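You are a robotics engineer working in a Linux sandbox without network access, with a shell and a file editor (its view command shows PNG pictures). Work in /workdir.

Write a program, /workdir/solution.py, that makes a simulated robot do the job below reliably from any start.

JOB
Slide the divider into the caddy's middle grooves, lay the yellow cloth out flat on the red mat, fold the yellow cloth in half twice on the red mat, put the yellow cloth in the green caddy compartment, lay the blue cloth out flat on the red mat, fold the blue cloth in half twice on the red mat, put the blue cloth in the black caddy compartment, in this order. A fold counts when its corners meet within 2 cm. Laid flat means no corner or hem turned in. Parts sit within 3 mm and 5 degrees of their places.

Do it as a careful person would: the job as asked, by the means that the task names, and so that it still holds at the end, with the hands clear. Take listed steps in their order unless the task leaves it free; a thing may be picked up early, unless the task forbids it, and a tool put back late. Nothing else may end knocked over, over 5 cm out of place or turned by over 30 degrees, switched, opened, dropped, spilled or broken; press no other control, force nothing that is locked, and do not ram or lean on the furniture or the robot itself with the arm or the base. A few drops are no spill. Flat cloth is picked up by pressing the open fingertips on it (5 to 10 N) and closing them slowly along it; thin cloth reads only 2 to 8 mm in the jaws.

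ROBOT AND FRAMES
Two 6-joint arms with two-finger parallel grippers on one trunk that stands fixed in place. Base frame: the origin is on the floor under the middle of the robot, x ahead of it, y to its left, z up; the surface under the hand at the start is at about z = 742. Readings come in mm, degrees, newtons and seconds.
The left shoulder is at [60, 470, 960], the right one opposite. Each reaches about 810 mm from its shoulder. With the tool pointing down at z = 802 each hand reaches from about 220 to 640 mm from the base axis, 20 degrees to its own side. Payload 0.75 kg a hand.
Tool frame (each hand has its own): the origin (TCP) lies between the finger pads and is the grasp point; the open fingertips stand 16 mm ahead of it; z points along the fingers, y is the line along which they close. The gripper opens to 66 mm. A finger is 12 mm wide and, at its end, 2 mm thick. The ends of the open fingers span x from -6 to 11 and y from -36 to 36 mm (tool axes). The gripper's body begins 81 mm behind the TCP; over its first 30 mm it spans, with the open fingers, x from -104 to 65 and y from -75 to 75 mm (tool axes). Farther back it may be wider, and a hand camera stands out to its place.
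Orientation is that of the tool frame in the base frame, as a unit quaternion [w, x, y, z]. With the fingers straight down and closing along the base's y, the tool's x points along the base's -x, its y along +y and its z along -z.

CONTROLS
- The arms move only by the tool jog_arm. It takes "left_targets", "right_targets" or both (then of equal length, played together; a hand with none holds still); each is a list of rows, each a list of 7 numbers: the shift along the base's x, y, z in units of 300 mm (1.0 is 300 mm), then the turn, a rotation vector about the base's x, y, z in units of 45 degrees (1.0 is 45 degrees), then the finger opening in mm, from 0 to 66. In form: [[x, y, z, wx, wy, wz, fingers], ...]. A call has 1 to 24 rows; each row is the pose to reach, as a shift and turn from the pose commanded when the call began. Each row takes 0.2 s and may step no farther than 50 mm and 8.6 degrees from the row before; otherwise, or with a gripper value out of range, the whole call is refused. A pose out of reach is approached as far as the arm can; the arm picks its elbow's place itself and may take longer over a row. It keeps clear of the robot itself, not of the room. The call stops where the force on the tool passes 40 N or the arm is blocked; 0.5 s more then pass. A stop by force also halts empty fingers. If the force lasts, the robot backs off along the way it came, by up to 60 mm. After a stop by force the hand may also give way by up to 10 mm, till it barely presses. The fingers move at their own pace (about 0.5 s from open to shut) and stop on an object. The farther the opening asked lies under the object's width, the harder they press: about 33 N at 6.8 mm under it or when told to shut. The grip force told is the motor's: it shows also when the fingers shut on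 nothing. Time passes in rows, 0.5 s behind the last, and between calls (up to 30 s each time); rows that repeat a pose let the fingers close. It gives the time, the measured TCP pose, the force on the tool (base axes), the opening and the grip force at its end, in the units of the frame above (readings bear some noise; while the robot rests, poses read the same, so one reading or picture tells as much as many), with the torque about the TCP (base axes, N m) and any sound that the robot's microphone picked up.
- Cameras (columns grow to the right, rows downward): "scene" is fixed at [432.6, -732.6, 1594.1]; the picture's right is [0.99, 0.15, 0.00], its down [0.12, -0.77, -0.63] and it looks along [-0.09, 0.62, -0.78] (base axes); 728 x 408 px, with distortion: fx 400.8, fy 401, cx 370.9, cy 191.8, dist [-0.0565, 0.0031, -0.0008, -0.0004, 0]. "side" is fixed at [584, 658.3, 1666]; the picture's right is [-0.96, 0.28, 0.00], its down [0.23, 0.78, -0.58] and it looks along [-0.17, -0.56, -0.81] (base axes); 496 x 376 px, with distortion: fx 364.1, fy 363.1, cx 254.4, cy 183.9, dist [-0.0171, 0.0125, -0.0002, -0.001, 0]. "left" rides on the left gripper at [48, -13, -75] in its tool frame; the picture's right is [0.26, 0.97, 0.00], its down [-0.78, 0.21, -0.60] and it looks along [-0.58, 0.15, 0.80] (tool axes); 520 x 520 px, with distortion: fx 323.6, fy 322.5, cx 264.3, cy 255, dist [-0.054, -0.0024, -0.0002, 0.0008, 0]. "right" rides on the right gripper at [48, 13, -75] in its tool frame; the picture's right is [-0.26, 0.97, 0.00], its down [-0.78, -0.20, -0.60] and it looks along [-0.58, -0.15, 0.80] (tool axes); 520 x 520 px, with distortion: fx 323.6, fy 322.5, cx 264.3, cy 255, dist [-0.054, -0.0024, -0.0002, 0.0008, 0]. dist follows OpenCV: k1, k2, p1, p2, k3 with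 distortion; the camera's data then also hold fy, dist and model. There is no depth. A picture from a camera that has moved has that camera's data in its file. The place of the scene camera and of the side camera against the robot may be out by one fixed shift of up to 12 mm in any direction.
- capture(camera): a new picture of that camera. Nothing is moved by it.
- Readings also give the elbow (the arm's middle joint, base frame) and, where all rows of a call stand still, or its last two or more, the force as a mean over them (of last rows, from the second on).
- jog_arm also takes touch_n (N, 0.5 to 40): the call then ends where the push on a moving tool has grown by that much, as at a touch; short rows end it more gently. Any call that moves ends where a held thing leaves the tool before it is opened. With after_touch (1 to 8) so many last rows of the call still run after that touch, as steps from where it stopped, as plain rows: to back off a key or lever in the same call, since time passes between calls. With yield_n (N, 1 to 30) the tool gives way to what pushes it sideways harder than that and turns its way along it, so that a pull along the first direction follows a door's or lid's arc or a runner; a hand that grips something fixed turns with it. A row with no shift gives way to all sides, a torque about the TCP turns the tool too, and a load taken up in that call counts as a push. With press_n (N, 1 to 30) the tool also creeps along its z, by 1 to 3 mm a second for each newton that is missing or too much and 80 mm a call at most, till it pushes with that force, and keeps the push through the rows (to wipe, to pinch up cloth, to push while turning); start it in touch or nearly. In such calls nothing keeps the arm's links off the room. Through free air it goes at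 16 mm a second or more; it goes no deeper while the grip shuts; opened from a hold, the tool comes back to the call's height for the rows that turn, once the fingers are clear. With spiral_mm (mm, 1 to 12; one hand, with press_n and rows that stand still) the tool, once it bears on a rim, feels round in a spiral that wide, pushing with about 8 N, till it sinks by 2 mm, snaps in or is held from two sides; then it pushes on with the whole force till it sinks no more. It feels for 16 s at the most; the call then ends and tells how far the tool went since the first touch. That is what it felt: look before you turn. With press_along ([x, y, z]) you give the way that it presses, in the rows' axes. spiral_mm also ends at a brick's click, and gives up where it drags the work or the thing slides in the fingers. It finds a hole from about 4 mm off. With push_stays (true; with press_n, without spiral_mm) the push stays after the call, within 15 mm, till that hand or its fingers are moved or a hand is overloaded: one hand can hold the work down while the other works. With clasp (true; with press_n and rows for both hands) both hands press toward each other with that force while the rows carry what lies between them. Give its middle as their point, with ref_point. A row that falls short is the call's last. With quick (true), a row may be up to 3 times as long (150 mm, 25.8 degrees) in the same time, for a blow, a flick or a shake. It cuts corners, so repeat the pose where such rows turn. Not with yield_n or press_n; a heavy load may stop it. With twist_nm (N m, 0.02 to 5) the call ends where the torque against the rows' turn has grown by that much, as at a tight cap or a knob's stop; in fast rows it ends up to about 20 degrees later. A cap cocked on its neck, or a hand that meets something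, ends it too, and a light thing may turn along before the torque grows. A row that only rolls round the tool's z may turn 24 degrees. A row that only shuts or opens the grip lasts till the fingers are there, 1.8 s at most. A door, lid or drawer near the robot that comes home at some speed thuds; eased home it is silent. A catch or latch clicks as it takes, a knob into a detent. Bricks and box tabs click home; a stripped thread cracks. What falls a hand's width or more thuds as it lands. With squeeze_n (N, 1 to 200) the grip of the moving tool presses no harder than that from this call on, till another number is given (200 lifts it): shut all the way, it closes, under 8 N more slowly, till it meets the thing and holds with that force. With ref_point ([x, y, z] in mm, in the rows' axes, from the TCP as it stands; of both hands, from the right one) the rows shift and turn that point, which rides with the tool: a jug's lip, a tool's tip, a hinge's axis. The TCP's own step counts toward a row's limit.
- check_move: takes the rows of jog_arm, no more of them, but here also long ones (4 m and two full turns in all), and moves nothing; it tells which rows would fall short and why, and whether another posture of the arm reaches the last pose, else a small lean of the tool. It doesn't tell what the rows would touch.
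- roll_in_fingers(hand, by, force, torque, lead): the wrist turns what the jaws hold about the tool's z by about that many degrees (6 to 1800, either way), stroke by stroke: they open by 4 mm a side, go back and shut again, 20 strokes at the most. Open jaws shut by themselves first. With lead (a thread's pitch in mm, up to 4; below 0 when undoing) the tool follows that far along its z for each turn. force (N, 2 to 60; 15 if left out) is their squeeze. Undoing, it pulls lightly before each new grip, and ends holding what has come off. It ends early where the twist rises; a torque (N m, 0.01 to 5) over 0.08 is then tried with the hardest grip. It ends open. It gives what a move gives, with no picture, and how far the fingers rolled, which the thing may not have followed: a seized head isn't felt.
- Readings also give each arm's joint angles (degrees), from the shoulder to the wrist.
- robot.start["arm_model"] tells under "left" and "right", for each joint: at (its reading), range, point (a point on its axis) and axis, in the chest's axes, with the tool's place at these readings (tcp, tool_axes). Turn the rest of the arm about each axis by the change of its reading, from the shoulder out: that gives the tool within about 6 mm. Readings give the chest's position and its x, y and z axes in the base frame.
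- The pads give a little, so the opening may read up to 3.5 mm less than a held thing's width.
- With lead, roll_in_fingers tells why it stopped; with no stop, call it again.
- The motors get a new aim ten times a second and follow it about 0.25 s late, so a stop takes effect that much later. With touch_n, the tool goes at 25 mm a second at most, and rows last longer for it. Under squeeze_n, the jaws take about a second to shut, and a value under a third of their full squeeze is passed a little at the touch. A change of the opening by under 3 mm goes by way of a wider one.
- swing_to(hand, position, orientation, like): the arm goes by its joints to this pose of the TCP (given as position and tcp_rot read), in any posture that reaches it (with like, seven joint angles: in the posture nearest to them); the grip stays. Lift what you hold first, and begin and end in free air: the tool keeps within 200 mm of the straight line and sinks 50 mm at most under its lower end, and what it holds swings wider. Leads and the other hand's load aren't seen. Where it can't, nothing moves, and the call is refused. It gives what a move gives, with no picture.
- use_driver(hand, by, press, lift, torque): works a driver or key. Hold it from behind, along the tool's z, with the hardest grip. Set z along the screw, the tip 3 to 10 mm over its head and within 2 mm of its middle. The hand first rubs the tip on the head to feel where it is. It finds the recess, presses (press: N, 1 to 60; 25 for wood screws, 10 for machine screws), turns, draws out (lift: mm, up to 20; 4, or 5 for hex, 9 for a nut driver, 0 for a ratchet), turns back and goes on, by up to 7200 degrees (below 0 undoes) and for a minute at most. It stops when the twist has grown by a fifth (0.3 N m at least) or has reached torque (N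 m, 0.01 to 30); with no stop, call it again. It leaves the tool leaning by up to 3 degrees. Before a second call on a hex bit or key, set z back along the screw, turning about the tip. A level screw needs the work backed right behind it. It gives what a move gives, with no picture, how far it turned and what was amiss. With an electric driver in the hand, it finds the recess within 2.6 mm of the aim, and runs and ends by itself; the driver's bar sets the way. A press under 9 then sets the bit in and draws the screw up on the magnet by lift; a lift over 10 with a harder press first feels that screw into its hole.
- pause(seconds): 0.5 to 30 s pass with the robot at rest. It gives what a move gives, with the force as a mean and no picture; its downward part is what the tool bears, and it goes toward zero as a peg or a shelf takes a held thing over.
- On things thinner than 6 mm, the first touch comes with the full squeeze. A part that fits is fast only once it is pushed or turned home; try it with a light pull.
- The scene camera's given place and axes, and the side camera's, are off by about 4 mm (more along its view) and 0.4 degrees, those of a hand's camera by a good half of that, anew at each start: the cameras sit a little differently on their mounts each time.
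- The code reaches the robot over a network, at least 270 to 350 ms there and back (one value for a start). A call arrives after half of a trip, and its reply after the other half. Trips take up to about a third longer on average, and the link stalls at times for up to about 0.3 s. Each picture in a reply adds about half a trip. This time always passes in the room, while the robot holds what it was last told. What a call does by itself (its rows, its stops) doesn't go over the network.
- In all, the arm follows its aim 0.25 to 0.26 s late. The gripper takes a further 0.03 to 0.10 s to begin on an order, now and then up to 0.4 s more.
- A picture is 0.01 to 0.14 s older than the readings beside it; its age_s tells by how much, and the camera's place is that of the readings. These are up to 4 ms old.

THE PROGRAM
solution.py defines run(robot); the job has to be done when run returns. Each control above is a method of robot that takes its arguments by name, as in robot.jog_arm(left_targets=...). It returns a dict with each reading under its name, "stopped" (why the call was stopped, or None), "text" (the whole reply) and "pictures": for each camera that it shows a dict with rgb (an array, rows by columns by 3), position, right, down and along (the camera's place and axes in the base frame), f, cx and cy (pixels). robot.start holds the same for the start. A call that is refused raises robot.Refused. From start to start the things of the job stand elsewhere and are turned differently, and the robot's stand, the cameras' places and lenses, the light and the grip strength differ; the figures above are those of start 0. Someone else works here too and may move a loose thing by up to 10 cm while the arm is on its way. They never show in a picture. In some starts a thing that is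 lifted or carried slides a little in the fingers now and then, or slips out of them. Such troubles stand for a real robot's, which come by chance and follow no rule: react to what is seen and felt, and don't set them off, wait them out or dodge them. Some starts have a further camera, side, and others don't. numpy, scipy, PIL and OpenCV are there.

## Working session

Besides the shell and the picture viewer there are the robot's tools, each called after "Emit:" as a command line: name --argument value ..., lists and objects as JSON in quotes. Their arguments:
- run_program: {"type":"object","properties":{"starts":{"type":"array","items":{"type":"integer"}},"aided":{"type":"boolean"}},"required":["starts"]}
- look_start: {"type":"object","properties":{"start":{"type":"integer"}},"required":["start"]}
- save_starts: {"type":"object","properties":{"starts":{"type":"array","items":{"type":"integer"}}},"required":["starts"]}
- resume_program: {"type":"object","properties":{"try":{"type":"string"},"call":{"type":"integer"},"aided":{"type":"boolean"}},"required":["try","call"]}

Start 0 reads:
clock: 0.0
left_position: [425.5, 317.4, 1004.7]
left_tcp_rot: [-0.01, 0.001, 1.0, 0.004]
left_contact_force: [-0.1, -1.0, 0.3]
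left_ft_torque: [0.02, 0.02, 0.05]
left_opening: 65.8
left_gripper_force: 0.1
left_joint angles: [22.7, 8.6, 0.0, 89.8, 0.0, 82.9, 22.6]
left_elbow: [155.1, 430.2, 1248.7]
right_position: [281.8, -60.8, 952.1]
right_tcp_rot: [-0.005, -0.003, 1.0, -0.01]
right_contact_force: [-0.7, 0.7, 0.1]
right_ft_torque: [0.01, -0.02, 0.02]
right_opening: 65.9
right_gripper_force: 0.1
right_joint angles: [61.5, 23.8, 0.0, 77.5, 0.0, 80.0, 61.1]
right_elbow: [144.6, -313.8, 1210.1]
chest position: [0.0, -0.0, 960.0]
chest axes: [[1.0, 0.0, 0.0], [0.0, 1.0, 0.0], [0.0, 0.0, 1.0]]
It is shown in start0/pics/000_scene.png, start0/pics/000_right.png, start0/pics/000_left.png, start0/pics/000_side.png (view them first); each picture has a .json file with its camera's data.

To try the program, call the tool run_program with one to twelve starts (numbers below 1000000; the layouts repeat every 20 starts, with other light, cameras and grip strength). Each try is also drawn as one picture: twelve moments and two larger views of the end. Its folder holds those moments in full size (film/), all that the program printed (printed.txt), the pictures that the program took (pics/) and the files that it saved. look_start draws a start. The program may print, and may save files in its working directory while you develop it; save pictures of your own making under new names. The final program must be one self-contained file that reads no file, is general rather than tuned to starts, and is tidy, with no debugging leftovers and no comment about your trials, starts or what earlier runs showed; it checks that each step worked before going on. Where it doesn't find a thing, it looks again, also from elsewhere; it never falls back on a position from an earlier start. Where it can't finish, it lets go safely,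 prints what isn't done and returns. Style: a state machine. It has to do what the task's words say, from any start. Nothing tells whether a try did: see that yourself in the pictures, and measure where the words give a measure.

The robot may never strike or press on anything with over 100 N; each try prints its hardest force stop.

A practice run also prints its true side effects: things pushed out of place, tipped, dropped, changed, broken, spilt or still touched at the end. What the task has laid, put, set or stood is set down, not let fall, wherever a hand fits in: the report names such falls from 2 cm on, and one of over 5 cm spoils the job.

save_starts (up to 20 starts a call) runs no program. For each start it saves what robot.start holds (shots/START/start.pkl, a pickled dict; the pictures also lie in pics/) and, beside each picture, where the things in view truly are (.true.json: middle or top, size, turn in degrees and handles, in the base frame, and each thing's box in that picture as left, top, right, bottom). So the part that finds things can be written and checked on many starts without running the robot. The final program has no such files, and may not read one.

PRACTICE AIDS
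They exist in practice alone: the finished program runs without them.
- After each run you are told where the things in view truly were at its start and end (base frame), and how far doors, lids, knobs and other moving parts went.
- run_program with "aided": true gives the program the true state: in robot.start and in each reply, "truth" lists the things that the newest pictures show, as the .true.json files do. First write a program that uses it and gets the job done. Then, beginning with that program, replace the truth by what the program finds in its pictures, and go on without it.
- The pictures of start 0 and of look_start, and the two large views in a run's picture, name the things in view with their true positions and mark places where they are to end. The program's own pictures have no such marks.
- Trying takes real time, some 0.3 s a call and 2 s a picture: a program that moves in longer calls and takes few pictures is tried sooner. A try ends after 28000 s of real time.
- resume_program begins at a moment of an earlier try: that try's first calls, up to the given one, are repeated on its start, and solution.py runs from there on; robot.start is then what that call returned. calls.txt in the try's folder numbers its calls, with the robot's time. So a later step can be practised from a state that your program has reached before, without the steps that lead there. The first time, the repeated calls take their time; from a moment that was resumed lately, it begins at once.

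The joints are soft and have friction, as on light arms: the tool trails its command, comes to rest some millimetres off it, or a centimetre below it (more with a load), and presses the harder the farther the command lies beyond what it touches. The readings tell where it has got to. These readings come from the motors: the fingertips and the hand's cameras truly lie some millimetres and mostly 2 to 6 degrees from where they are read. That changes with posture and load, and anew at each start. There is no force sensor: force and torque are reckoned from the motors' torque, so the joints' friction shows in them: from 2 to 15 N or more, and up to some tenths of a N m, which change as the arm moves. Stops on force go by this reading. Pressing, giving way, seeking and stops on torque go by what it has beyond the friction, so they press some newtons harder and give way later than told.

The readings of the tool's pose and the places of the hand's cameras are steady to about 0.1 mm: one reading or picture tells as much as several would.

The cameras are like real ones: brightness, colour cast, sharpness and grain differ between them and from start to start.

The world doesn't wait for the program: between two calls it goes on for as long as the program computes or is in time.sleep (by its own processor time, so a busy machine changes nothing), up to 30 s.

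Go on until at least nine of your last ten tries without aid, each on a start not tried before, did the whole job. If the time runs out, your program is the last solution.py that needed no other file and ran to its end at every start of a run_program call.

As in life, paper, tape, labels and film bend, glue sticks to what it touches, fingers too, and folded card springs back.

```bash
cd /workdir; ls -laR . | head -50; for f in start0/pics/*.json; do echo $f; cat $f; echo; done; nproc; free -g; python3 -c "import numpy, scipy, cv2, PIL; print(numpy.__version__, scipy.__version__, cv2.__version__, PIL.__version__)"; python3 --version
```

```text
.:
total 16
drwxr-xr-x  4 agent agent 4096 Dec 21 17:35 .
drwxr-xr-x 22 root  root  4096 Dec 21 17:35 ..
drwxr-xr-x  2 agent agent 4096 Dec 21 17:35 pics
drwxr-xr-x  3 agent agent 4096 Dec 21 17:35 start0

./pics:
total 8
drwxr-xr-x 2 agent agent 4096 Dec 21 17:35 .
drwxr-xr-x 4 agent agent 4096 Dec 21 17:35 ..

./start0:
total 12
drwxr-xr-x 3 agent agent 4096 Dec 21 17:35 .
drwxr-xr-x 4 agent agent 4096 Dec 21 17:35 ..
drwxr-xr-x 2 agent agent 4096 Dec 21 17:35 pics

./start0/pics:
total 1176
drwxr-xr-x 2 agent agent   4096 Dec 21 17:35 .
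drwxr-xr-x 3 agent agent   4096 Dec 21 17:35 ..
-rw-r--r-- 1 agent agent    273 Jan  1  1970 000_left.json
-rw-r--r-- 1 agent agent 286973 Jan  1  1970 000_left.png
-rw-r--r-- 1 agent agent    274 Jan  1  1970 000_right.json
-rw-r--r-- 1 agent agent 302647 Jan  1  1970 000_right.png
-rw-r--r-- 1 agent agent    275 Jan  1  1970 000_scene.json
-rw-r--r-- 1 agent agent 335498 Jan  1  1970 000_scene.png
-rw-r--r-- 1 agent agent    272 Jan  1  1970 000_side.json
-rw-r--r-- 1 agent agent 248664 Jan  1  1970 000_side.png
start0/pics/000_left.json
{"position": [378.9, 304.9, 1080.3], "right": [-0.2531, 0.9673, 0.014], "down": [0.788, 0.1977, 0.5831], "along": [0.5613, 0.1586, -0.8122], "f": 323.6, "cx": 264.3, "cy": 255.0, "fy": 322.5, "dist": [-0.054, -0.0024, -0.0002, 0.0008, 0], "model": "radial", "age_s": 0.111}
start0/pics/000_right.json
{"position": [235.6, -47.1, 1027.5], "right": [0.2506, 0.9678, -0.0211], "down": [0.7836, -0.19, 0.5915], "along": [0.5685, -0.1648, -0.806], "f": 323.6, "cx": 264.3, "cy": 255.0, "fy": 322.5, "dist": [-0.054, -0.0024, -0.0002, 0.0008, 0], "model": "radial", "age_s": 0.112}
start0/pics/000_scene.json
{"position": [432.6, -732.6, 1594.1], "right": [0.989, 0.1477, 0.0], "down": [0.1152, -0.7709, -0.6264], "along": [-0.0926, 0.6195, -0.7795], "f": 400.8, "cx": 370.9, "cy": 191.8, "fy": 401.0, "dist": [-0.0565, 0.0031, -0.0008, -0.0004, 0], "model": "radial", "age_s": 0.108}
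start0/pics/000_side.json
{"position": [584.0, 658.3, 1666.0], "right": [-0.959, 0.2834, 0.0], "down": [0.23, 0.7783, -0.5843], "along": [-0.1656, -0.5603, -0.8116], "f": 364.1, "cx": 254.4, "cy": 183.9, "fy": 363.1, "dist": [-0.0171, 0.0125, -0.0002, -0.001, 0], "model": "radial", "age_s": 0.092}
2
               total        used        free      shared  buff/cache   available
Mem:               3           0           3           0           0           3
Swap:              0           0           0
2.3.5 1.16.1 4.12.0 12.3.0
Python 3.13.15
```

View /workdir/start0/pics/000_scene.png

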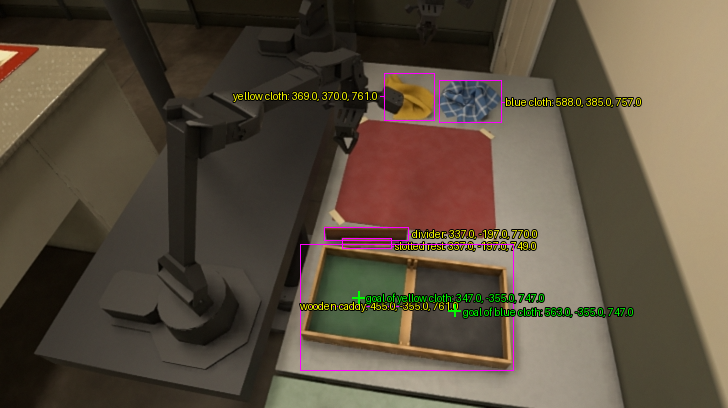

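View /workdir/start0/pics/000_right.png

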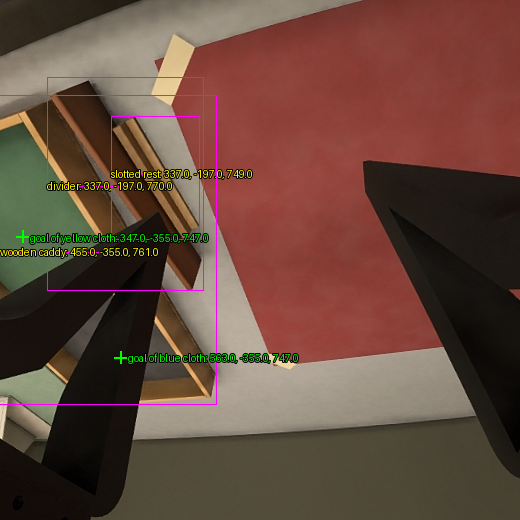

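View /workdir/start0/pics/000_left.png

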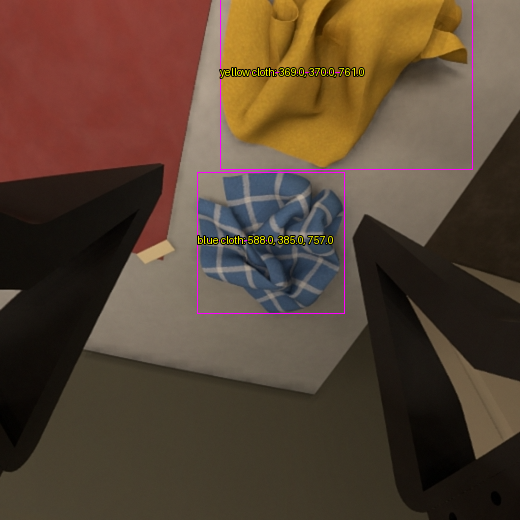

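View /workdir/start0/pics/000_side.png

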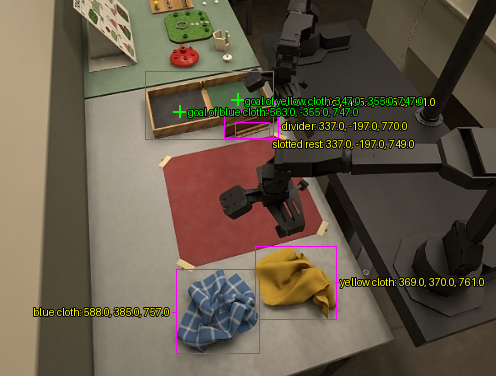

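Emit:
save_starts --starts '[0,1,2,3,4,5,6,7,8,9,10,11,12,13,14,15,16,17,18,19]'

```text
shots/0: start.pkl, pics/000_scene.true.json, pics/000_right.true.json, pics/000_left.true.json, pics/000_side.true.json
shots/1: start.pkl, pics/000_scene.true.json, pics/000_right.true.json, pics/000_left.true.json, pics/000_side.true.json
shots/2: start.pkl, pics/000_scene.true.json, pics/000_right.true.json, pics/000_left.true.json, pics/000_side.true.json
shots/3: start.pkl, pics/000_scene.true.json, pics/000_right.true.json, pics/000_left.true.json, pics/000_side.true.json
shots/4: start.pkl, pics/000_scene.true.json, pics/000_right.true.json, pics/000_left.true.json, pics/000_side.true.json
shots/5: start.pkl, pics/000_scene.true.json, pics/000_right.true.json, pics/000_left.true.json, pics/000_side.true.json
shots/6: start.pkl, pics/000_scene.true.json, pics/000_right.true.json, pics/000_left.true.json, pics/000_side.true.json
shots/7: start.pkl, pics/000_scene.true.json, pics/000_right.true.json, pics/000_left.true.json, pics/000_side.true.json
shots/8: start.pkl, pics/000_scene.true.json, pics/000_right.true.json, pics/000_left.true.json, pics/000_side.true.json
shots/9: start.pkl, pics/000_scene.true.json, pics/000_right.true.json, pics/000_left.true.json, pics/000_side.true.json
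shots/10: start.pkl, pics/000_scene.true.json, pics/000_right.true.json, pics/000_left.true.json, pics/000_side.true.json
shots/11: start.pkl, pics/000_scene.true.json, pics/000_right.true.json, pics/000_left.true.json, pics/000_side.true.json
shots/12: start.pkl, pics/000_scene.true.json, pics/000_right.true.json, pics/000_left.true.json, pics/000_side.true.json
shots/13: start.pkl, pics/000_scene.true.json, pics/000_right.true.json, pics/000_left.true.json, pics/000_side.true.json
shots/14: start.pkl, pics/000_scene.true.json, pics/000_right.true.json, pics/000_left.true.json, pics/000_side.true.json
shots/15: start.pkl, pics/000_scene.true.json, pics/000_right.true.json, pics/000_left.true.json, pics/000_side.true.json
shots/16: start.pkl, pics/000_scene.true.json, pics/000_right.true.json, pics/000_left.true.json, pics/000_side.true.json
shots/17: start.pkl, pics/000_scene.true.json, pics/000_right.true.json, pics/000_left.true.json, pics/000_side.true.json
shots/18: start.pkl, pics/000_scene.true.json, pics/000_right.true.json, pics/000_left.true.json, pics/000_side.true.json
shots/19: start.pkl, pics/000_scene.true.json, pics/000_right.true.json, pics/000_left.true.json, pics/000_side.true.json
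```

```bash
cd /workdir; ls shots/0/pics shots/1/pics; cat shots/0/pics/000_scene.true.json; echo; python3 -c "
import pickle, numpy as np
s=pickle.load(open('shots/0/start.pkl','rb'))
for k,v in s.items():
    if k=='pictures':
        for c,p in v.items(): print(c,{a:(b if a!='rgb' else b.shape) for a,b in p.items()})
    else: print(k,':',v)
"
```

```text
shots/0/pics:
000_left.json
000_left.png
000_left.true.json
000_right.json
000_right.png
000_right.true.json
000_scene.json
000_scene.png
000_scene.true.json
000_side.json
000_side.png
000_side.true.json

shots/1/pics:
000_left.json
000_left.png
000_left.true.json
000_right.json
000_right.png
000_right.true.json
000_scene.json
000_scene.png
000_scene.true.json
000_side.json
000_side.png
000_side.true.json
{"time_s": 0.0, "things": [{"name": "divider", "centre": [337.0, -197.0, 770.0], "size": [199.0, 6.0, 50.0], "yaw": 7.0, "tilt": 0, "foot_top_z": [745.0, 795.0], "box": [324, 227, 408, 240]}, {"name": "yellow cloth", "centre": [369.0, 370.0, 761.0], "corners": [[463.0, 290.0, 750.0], [475.0, 400.0, 747.0], [303.0, 454.0, 741.0], [351.0, 266.0, 741.0]], "top_z": 801.0, "box": [384, 73, 434, 120]}, {"name": "red mat", "top": [450.0, 50.0, 742.0], "size": [400.0, 420.0], "yaw": -90.0}, {"name": "green caddy compartment", "top": [347.0, -355.0, 747.0], "size": [196.0, 192.0], "yaw": -90.0}, {"name": "blue cloth", "centre": [588.0, 385.0, 757.0], "corners": [[652.0, 313.0, 761.0], [652.0, 466.0, 741.0], [504.0, 428.0, 743.0], [555.0, 278.0, 741.0]], "top_z": 801.0, "box": [439, 80, 501, 122]}, {"name": "black caddy compartment", "top": [563.0, -355.0, 747.0], "size": [196.0, 192.0], "yaw": -90.0}, {"name": "slotted rest", "centre": [337.0, -197.0, 749.0], "size": [120.0, 40.0, 18.0], "yaw": 7.0, "tilt": 0, "foot_top_z":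 [740.0, 758.0], "box": [342, 238, 391, 248]}, {"name": "wooden caddy", "centre": [455.0, -355.0, 761.0], "size": [214.0, 424.0, 42.0], "yaw": -90.0, "tilt": 0, "foot_top_z": [740.0, 782.0], "box": [300, 244, 513, 370]}]}
stopped : None
text : clock: 0.0
left_position: [425.5, 317.4, 1004.7]
left_tcp_rot: [-0.01, 0.001, 1.0, 0.004]
left_contact_force: [-0.1, -1.0, 0.3]
left_ft_torque: [0.02, 0.02, 0.05]
left_opening: 65.8
left_gripper_force: 0.1
left_joint angles: [22.7, 8.6, 0.0, 89.8, 0.0, 82.9, 22.6]
left_elbow: [155.1, 430.2, 1248.7]
right_position: [281.8, -60.8, 952.1]
right_tcp_rot: [-0.005, -0.003, 1.0, -0.01]
right_contact_force: [-0.7, 0.7, 0.1]
right_ft_torque: [0.01, -0.02, 0.02]
right_opening: 65.9
right_gripper_force: 0.1
right_joint angles: [61.5, 23.8, 0.0, 77.5, 0.0, 80.0, 61.1]
right_elbow: [144.6, -313.8, 1210.1]
chest position: [0.0, -0.0, 960.0]
chest axes: [[1.0, 0.0, 0.0], [0.0, 1.0, 0.0], [0.0, 0.0, 1.0]]
clock : 0.0
left_position : [425.5, 317.4, 1004.7]
left_tcp_rot : [-0.01, 0.001, 1.0, 0.004]
left_contact_force : [-0.1, -1.0, 0.3]
left_ft_torque : [0.02, 0.02, 0.05]
left_opening : 65.8
left_gripper_force : 0.1
left_joint angles : [22.7, 8.6, 0.0, 89.8, 0.0, 82.9, 22.6]
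left_elbow : [155.1, 430.2, 1248.7]
right_position : [281.8, -60.8, 952.1]
right_tcp_rot : [-0.005, -0.003, 1.0, -0.01]
right_contact_force : [-0.7, 0.7, 0.1]
right_ft_torque : [0.01, -0.02, 0.02]
right_opening : 65.9
right_gripper_force : 0.1
right_joint angles : [61.5, 23.8, 0.0, 77.5, 0.0, 80.0, 61.1]
right_elbow : [144.6, -313.8, 1210.1]
chest position : [0.0, -0.0, 960.0]
chest axes : [[1.0, 0.0, 0.0], [0.0, 1.0, 0.0], [0.0, 0.0, 1.0]]
scene {'position': array([ 432.6, -732.6, 1594.1]), 'right': array([0.989 , 0.1477, 0.    ]), 'down': array([ 0.1152, -0.7709, -0.6264]), 'along': array([-0.0926,  0.6195, -0.7795]), 'f': 400.8, 'cx': 370.9, 'cy': 191.8, 'fy': 401.0, 'dist': array([-0.0565,  0.0031, -0.0008, -0.0004,  0.    ]), 'model': 'radial', 'age_s': 0.108, 'rgb': (408, 728, 3)}
right {'position': array([ 235.6,  -47.1, 1027.5]), 'right': array([ 0.2506,  0.9678, -0.0211]), 'down': array([ 0.7836, -0.19  ,  0.5915]), 'along': array([ 0.5685, -0.1648, -0.806 ]), 'f': 323.6, 'cx': 264.3, 'cy': 255.0, 'fy': 322.5, 'dist': array([-0.054 , -0.0024, -0.0002,  0.0008,  0.    ]), 'model': 'radial', 'age_s': 0.112, 'rgb': (520, 520, 3)}
left {'position': array([ 378.9,  304.9, 1080.3]), 'right': array([-0.2531,  0.9673,  0.014 ]), 'down': array([0.788 , 0.1977, 0.5831]), 'along': array([ 0.5613,  0.1586, -0.8122]), 'f': 323.6, 'cx': 264.3, 'cy': 255.0, 'fy': 322.5, 'dist': array([-0.054 , -0.0024, -0.0002,  0.0008,  0.    ]), 'model': 'radial', 'age_s': 0.111, 'rgb': (520, 520, 3)}
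side {'position': array([ 584. ,  658.3, 1666. ]), 'right': array([-0.959 ,  0.2834,  0.    ]), 'down': array([ 0.23  ,  0.7783, -0.5843]), 'along': array([-0.1656, -0.5603, -0.8116]), 'f': 364.1, 'cx': 254.4, 'cy': 183.9, 'fy': 363.1, 'dist': array([-0.0171,  0.0125, -0.0002, -0.001 ,  0.    ]), 'model': 'radial', 'age_s': 0.092, 'rgb': (376, 496, 3)}
arm_model : {'left': {'at': [22.71, 8.56, 0.0, 89.75, -0.04, 82.91, 22.56], 'range': [[-175.0, 175.0], [-104.0, 70.0], [0.0, 0.0], [2.0, 178.0], [-175.0, 175.0], [-105.0, 126.0], [-175.0, 175.0]], 'point': [[60.0, 470.0, -48.1], [60.0, 470.0, 0.0], [60.0, 470.0, 0.0], [155.5, 430.0, 287.8], [338.1, 353.6, 258.9], [429.4, 315.4, 244.4], [427.3, 316.4, 139.7]], 'axis': [[0.0, 0.0, -1.0], [0.386, 0.9225, 0.0], [0.0, 0.0, 0.0], [0.386, 0.9225, 0.0], [-0.9128, 0.3819, 0.1446], [0.3861, 0.9225, 0.0006], [0.0195, -0.0088, 0.9998]], 'slides': [False, False, False, False, False, False, False], 'tcp': [425.5, 317.2, 44.7], 'tool_axes': [[-0.9998, 0.0018, 0.0187], [0.002, 1.0, 0.0088], [-0.0187, 0.0088, -0.9998]]}, 'right': {'at': [61.54, 23.82, 0.0, 77.5, 0.05, 79.97, 61.13], 'range': [[-175.0, 175.0], [-104.0, 70.0], [0.0, 0.0], [2.0, 178.0], [-175.0, 175.0], [-105.0, 126.0], [-175.0, 175.0]], 'point': [[60.0, -470.0, -48.0], [60.0, -470.0, 0.0], [60.0, -470.0, 0.0], [143.7, -315.6, 250.4], [237.1, -143.2, 211.2], [283.9, -57.0, 191.6], [282.7, -59.0, 86.8]], 'axis': [[0.0, 0.0, 1.0], [-0.8792, 0.4765, 0.0], [0.0, 0.0, 0.0], [-0.8792, 0.4765, 0.0], [0.4672, 0.8621, -0.1962], [-0.8791, 0.4766, 0.0008], [-0.0114, -0.0193, -0.9997]], 'slides': [False, False, False, False, False, False, False], 'tcp': [281.7, -60.8, -8.1], 'tool_axes': [[-0.9999, -0.0061, 0.0107], [-0.0063, 0.9998, -0.0192], [-0.0106, -0.0193, -0.9998]]}}
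```

```bash
cd /workdir; python3 -c "
import pickle, numpy as np, cv2, json
ims=[]
for i in range(20):
    s=pickle.load(open(f'shots/{i}/start.pkl','rb'))
    print(i, list(s['pictures']), s['pictures']['scene']['position'], s['pictures']['scene']['rgb'].shape, s['pictures']['scene']['f'], s['pictures'].get('side',{}).get('position'), s['left_position'], s['right_position'], s['chest position'])
    im=s['pictures']['scene']['rgb'][:,:,::-1].copy()
    im=cv2.resize(im,(728,408))
    cv2.putText(im,str(i),(10,30),0,1,(0,255,0),2)
    ims.append(im)
for k in range(0,20,6):
    sub=ims[k:k+6]
    while len(sub)<6: sub.append(np.zeros_like(ims[0]))
    cv2.imwrite(f'pics/m{k}.png',np.vstack([np.hstack(sub[j:j+2]) for j in range(0,6,2)]))
"
```

```text
0 ['scene', 'right', 'left', 'side'] [ 432.6 -732.6 1594.1] (408, 728, 3) 400.8 [ 584.   658.3 1666. ] [425.5, 317.4, 1004.7] [281.8, -60.8, 952.1] [0.0, -0.0, 960.0]
1 ['scene', 'right', 'left', 'side'] [  298.5 -1463.4  1925.8] (408, 728, 3) 549.7 [ 685.   707.7 1492.2] [363.2, 206.2, 979.9] [280.5, -65.8, 1056.4] [-0.2, 0.0, 960.0]
2 ['scene', 'right', 'left', 'side'] [ 570.1  815.5 1940.4] (408, 728, 3) 548.0 [ 671.7 -600.6 1674.7] [359.9, 212.5, 984.8] [331.0, -123.3, 1048.3] [0.1, 0.1, 959.9]
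3 ['scene', 'right', 'left', 'side'] [ 663.4  742.9 1460.8] (408, 728, 3) 472.0 [ 650.7 -820.1 1460.2] [324.9, 139.1, 997.5] [336.0, -106.7, 1042.0] [0.1, -0.0, 960.1]
4 ['scene', 'right', 'left', 'side'] [  64.  -471.7 1700.1] (408, 728, 3) 452.4 [ 662.9  995.1 1794.5] [377.2, 269.1, 991.8] [344.4, -72.3, 1003.1] [0.1, -0.1, 960.1]
5 ['scene', 'right', 'left', 'side'] [ 697.9  554.5 1644.3] (408, 728, 3) 439.2 [ 507.8 -759.6 1591.7] [314.8, 161.8, 1063.9] [275.3, -87.7, 1077.1] [-0.1, -0.1, 960.0]
6 ['scene', 'right', 'left', 'side'] [ 608.2 -584.3 1704.1] (408, 728, 3) 445.2 [ 581.4  502.5 1718.9] [416.3, 257.1, 1008.4] [340.4, -89.4, 1027.1] [0.1, -0.0, 960.1]
7 ['scene', 'right', 'left', 'side'] [ 563.1  972.5 1778. ] (408, 728, 3) 549.7 [ -55.1  591.  1558.1] [322.8, 145.8, 1003.4] [338.1, -99.8, 1001.9] [-0.0, -0.1, 960.1]
8 ['scene', 'right', 'left', 'side'] [  24.1 -907.8 1898.2] (408, 728, 3) 549.7 [ 643.8  786.6 1401.8] [309.8, 172.6, 1081.5] [380.0, -171.8, 978.2] [-0.1, 0.1, 960.1]
9 ['scene', 'right', 'left', 'side'] [ 580.2  513.5 1715. ] (408, 728, 3) 419.5 [ 588.3 -581.5 1715.1] [373.0, 187.1, 995.3] [322.5, -143.6, 1059.9] [0.1, -0.1, 960.0]
10 ['scene', 'right', 'left', 'side'] [ 679.9  667.5 1541.4] (408, 728, 3) 457.3 [ 653.9 -832.9 1957.6] [361.5, 210.6, 1039.7] [339.7, -93.5, 1031.0] [-0.2, 0.1, 959.9]
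11 ['scene', 'right', 'left', 'side'] [ 636.1  735.9 1573.8] (408, 728, 3) 435.6 [-388.8  713.5 1802.2] [347.4, 232.6, 1068.3] [335.2, -110.6, 1023.5] [0.1, -0.0, 960.2]
12 ['scene', 'right', 'left', 'side'] [ 540.4 -821.4 1511.9] (408, 728, 3) 389.7 [ 402.9  548.  1735.3] [371.4, 191.6, 1004.1] [322.0, -144.4, 1057.7] [0.0, 0.0, 960.0]
13 ['scene', 'right', 'left', 'side'] [ 607.9  549.7 1706.4] (408, 728, 3) 412.4 [ 707.  -815.8 1980.4] [321.9, 147.7, 1026.1] [324.1, -140.9, 1043.5] [0.1, -0.0, 960.2]
14 ['scene', 'right', 'left', 'side'] [ 689.8 -524.2 1714.7] (408, 728, 3) 441.2 [ 209.2 -809.1 1997.6] [352.6, 225.1, 1079.4] [381.2, -169.3, 972.8] [0.1, -0.0, 959.9]
15 ['scene', 'right', 'left', 'side'] [ 411.8 -831.8 1505.6] (408, 728, 3) 405.7 [  447.9 -1432.5  1953. ] [320.3, 150.6, 1006.2] [271.6, -98.1, 1073.6] [-0.1, -0.1, 960.0]
16 ['scene', 'right', 'left', 'side'] [ 704.1  765.9 1395.8] (408, 728, 3) 492.8 [ 311.4 -915.4 1395.7] [315.9, 160.9, 1047.7] [272.3, -96.7, 1071.4] [0.1, -0.0, 960.1]
17 ['scene', 'right', 'left', 'side'] [ 723.  -674.7 1585.7] (408, 728, 3) 470.9 [-285.4 -872.  1757.7] [362.8, 207.6, 1042.6] [335.1, -109.6, 1035.5] [-0.0, 0.1, 960.0]
18 ['scene', 'right', 'left', 'side'] [ 542.8 -766.4 1561.9] (408, 728, 3) 383.9 [ 502.7  847.2 1916.1] [357.0, 217.9, 999.9] [268.4, -108.0, 1066.8] [-0.1, -0.1, 960.1]
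19 ['scene', 'right', 'left', 'side'] [ 688.2 -701.  1555.7] (408, 728, 3) 469.5 [ 764.9  990.  1778.3] [348.4, 230.6, 989.5] [335.9, -106.9, 980.1] [0.1, 0.0, 960.1]
```

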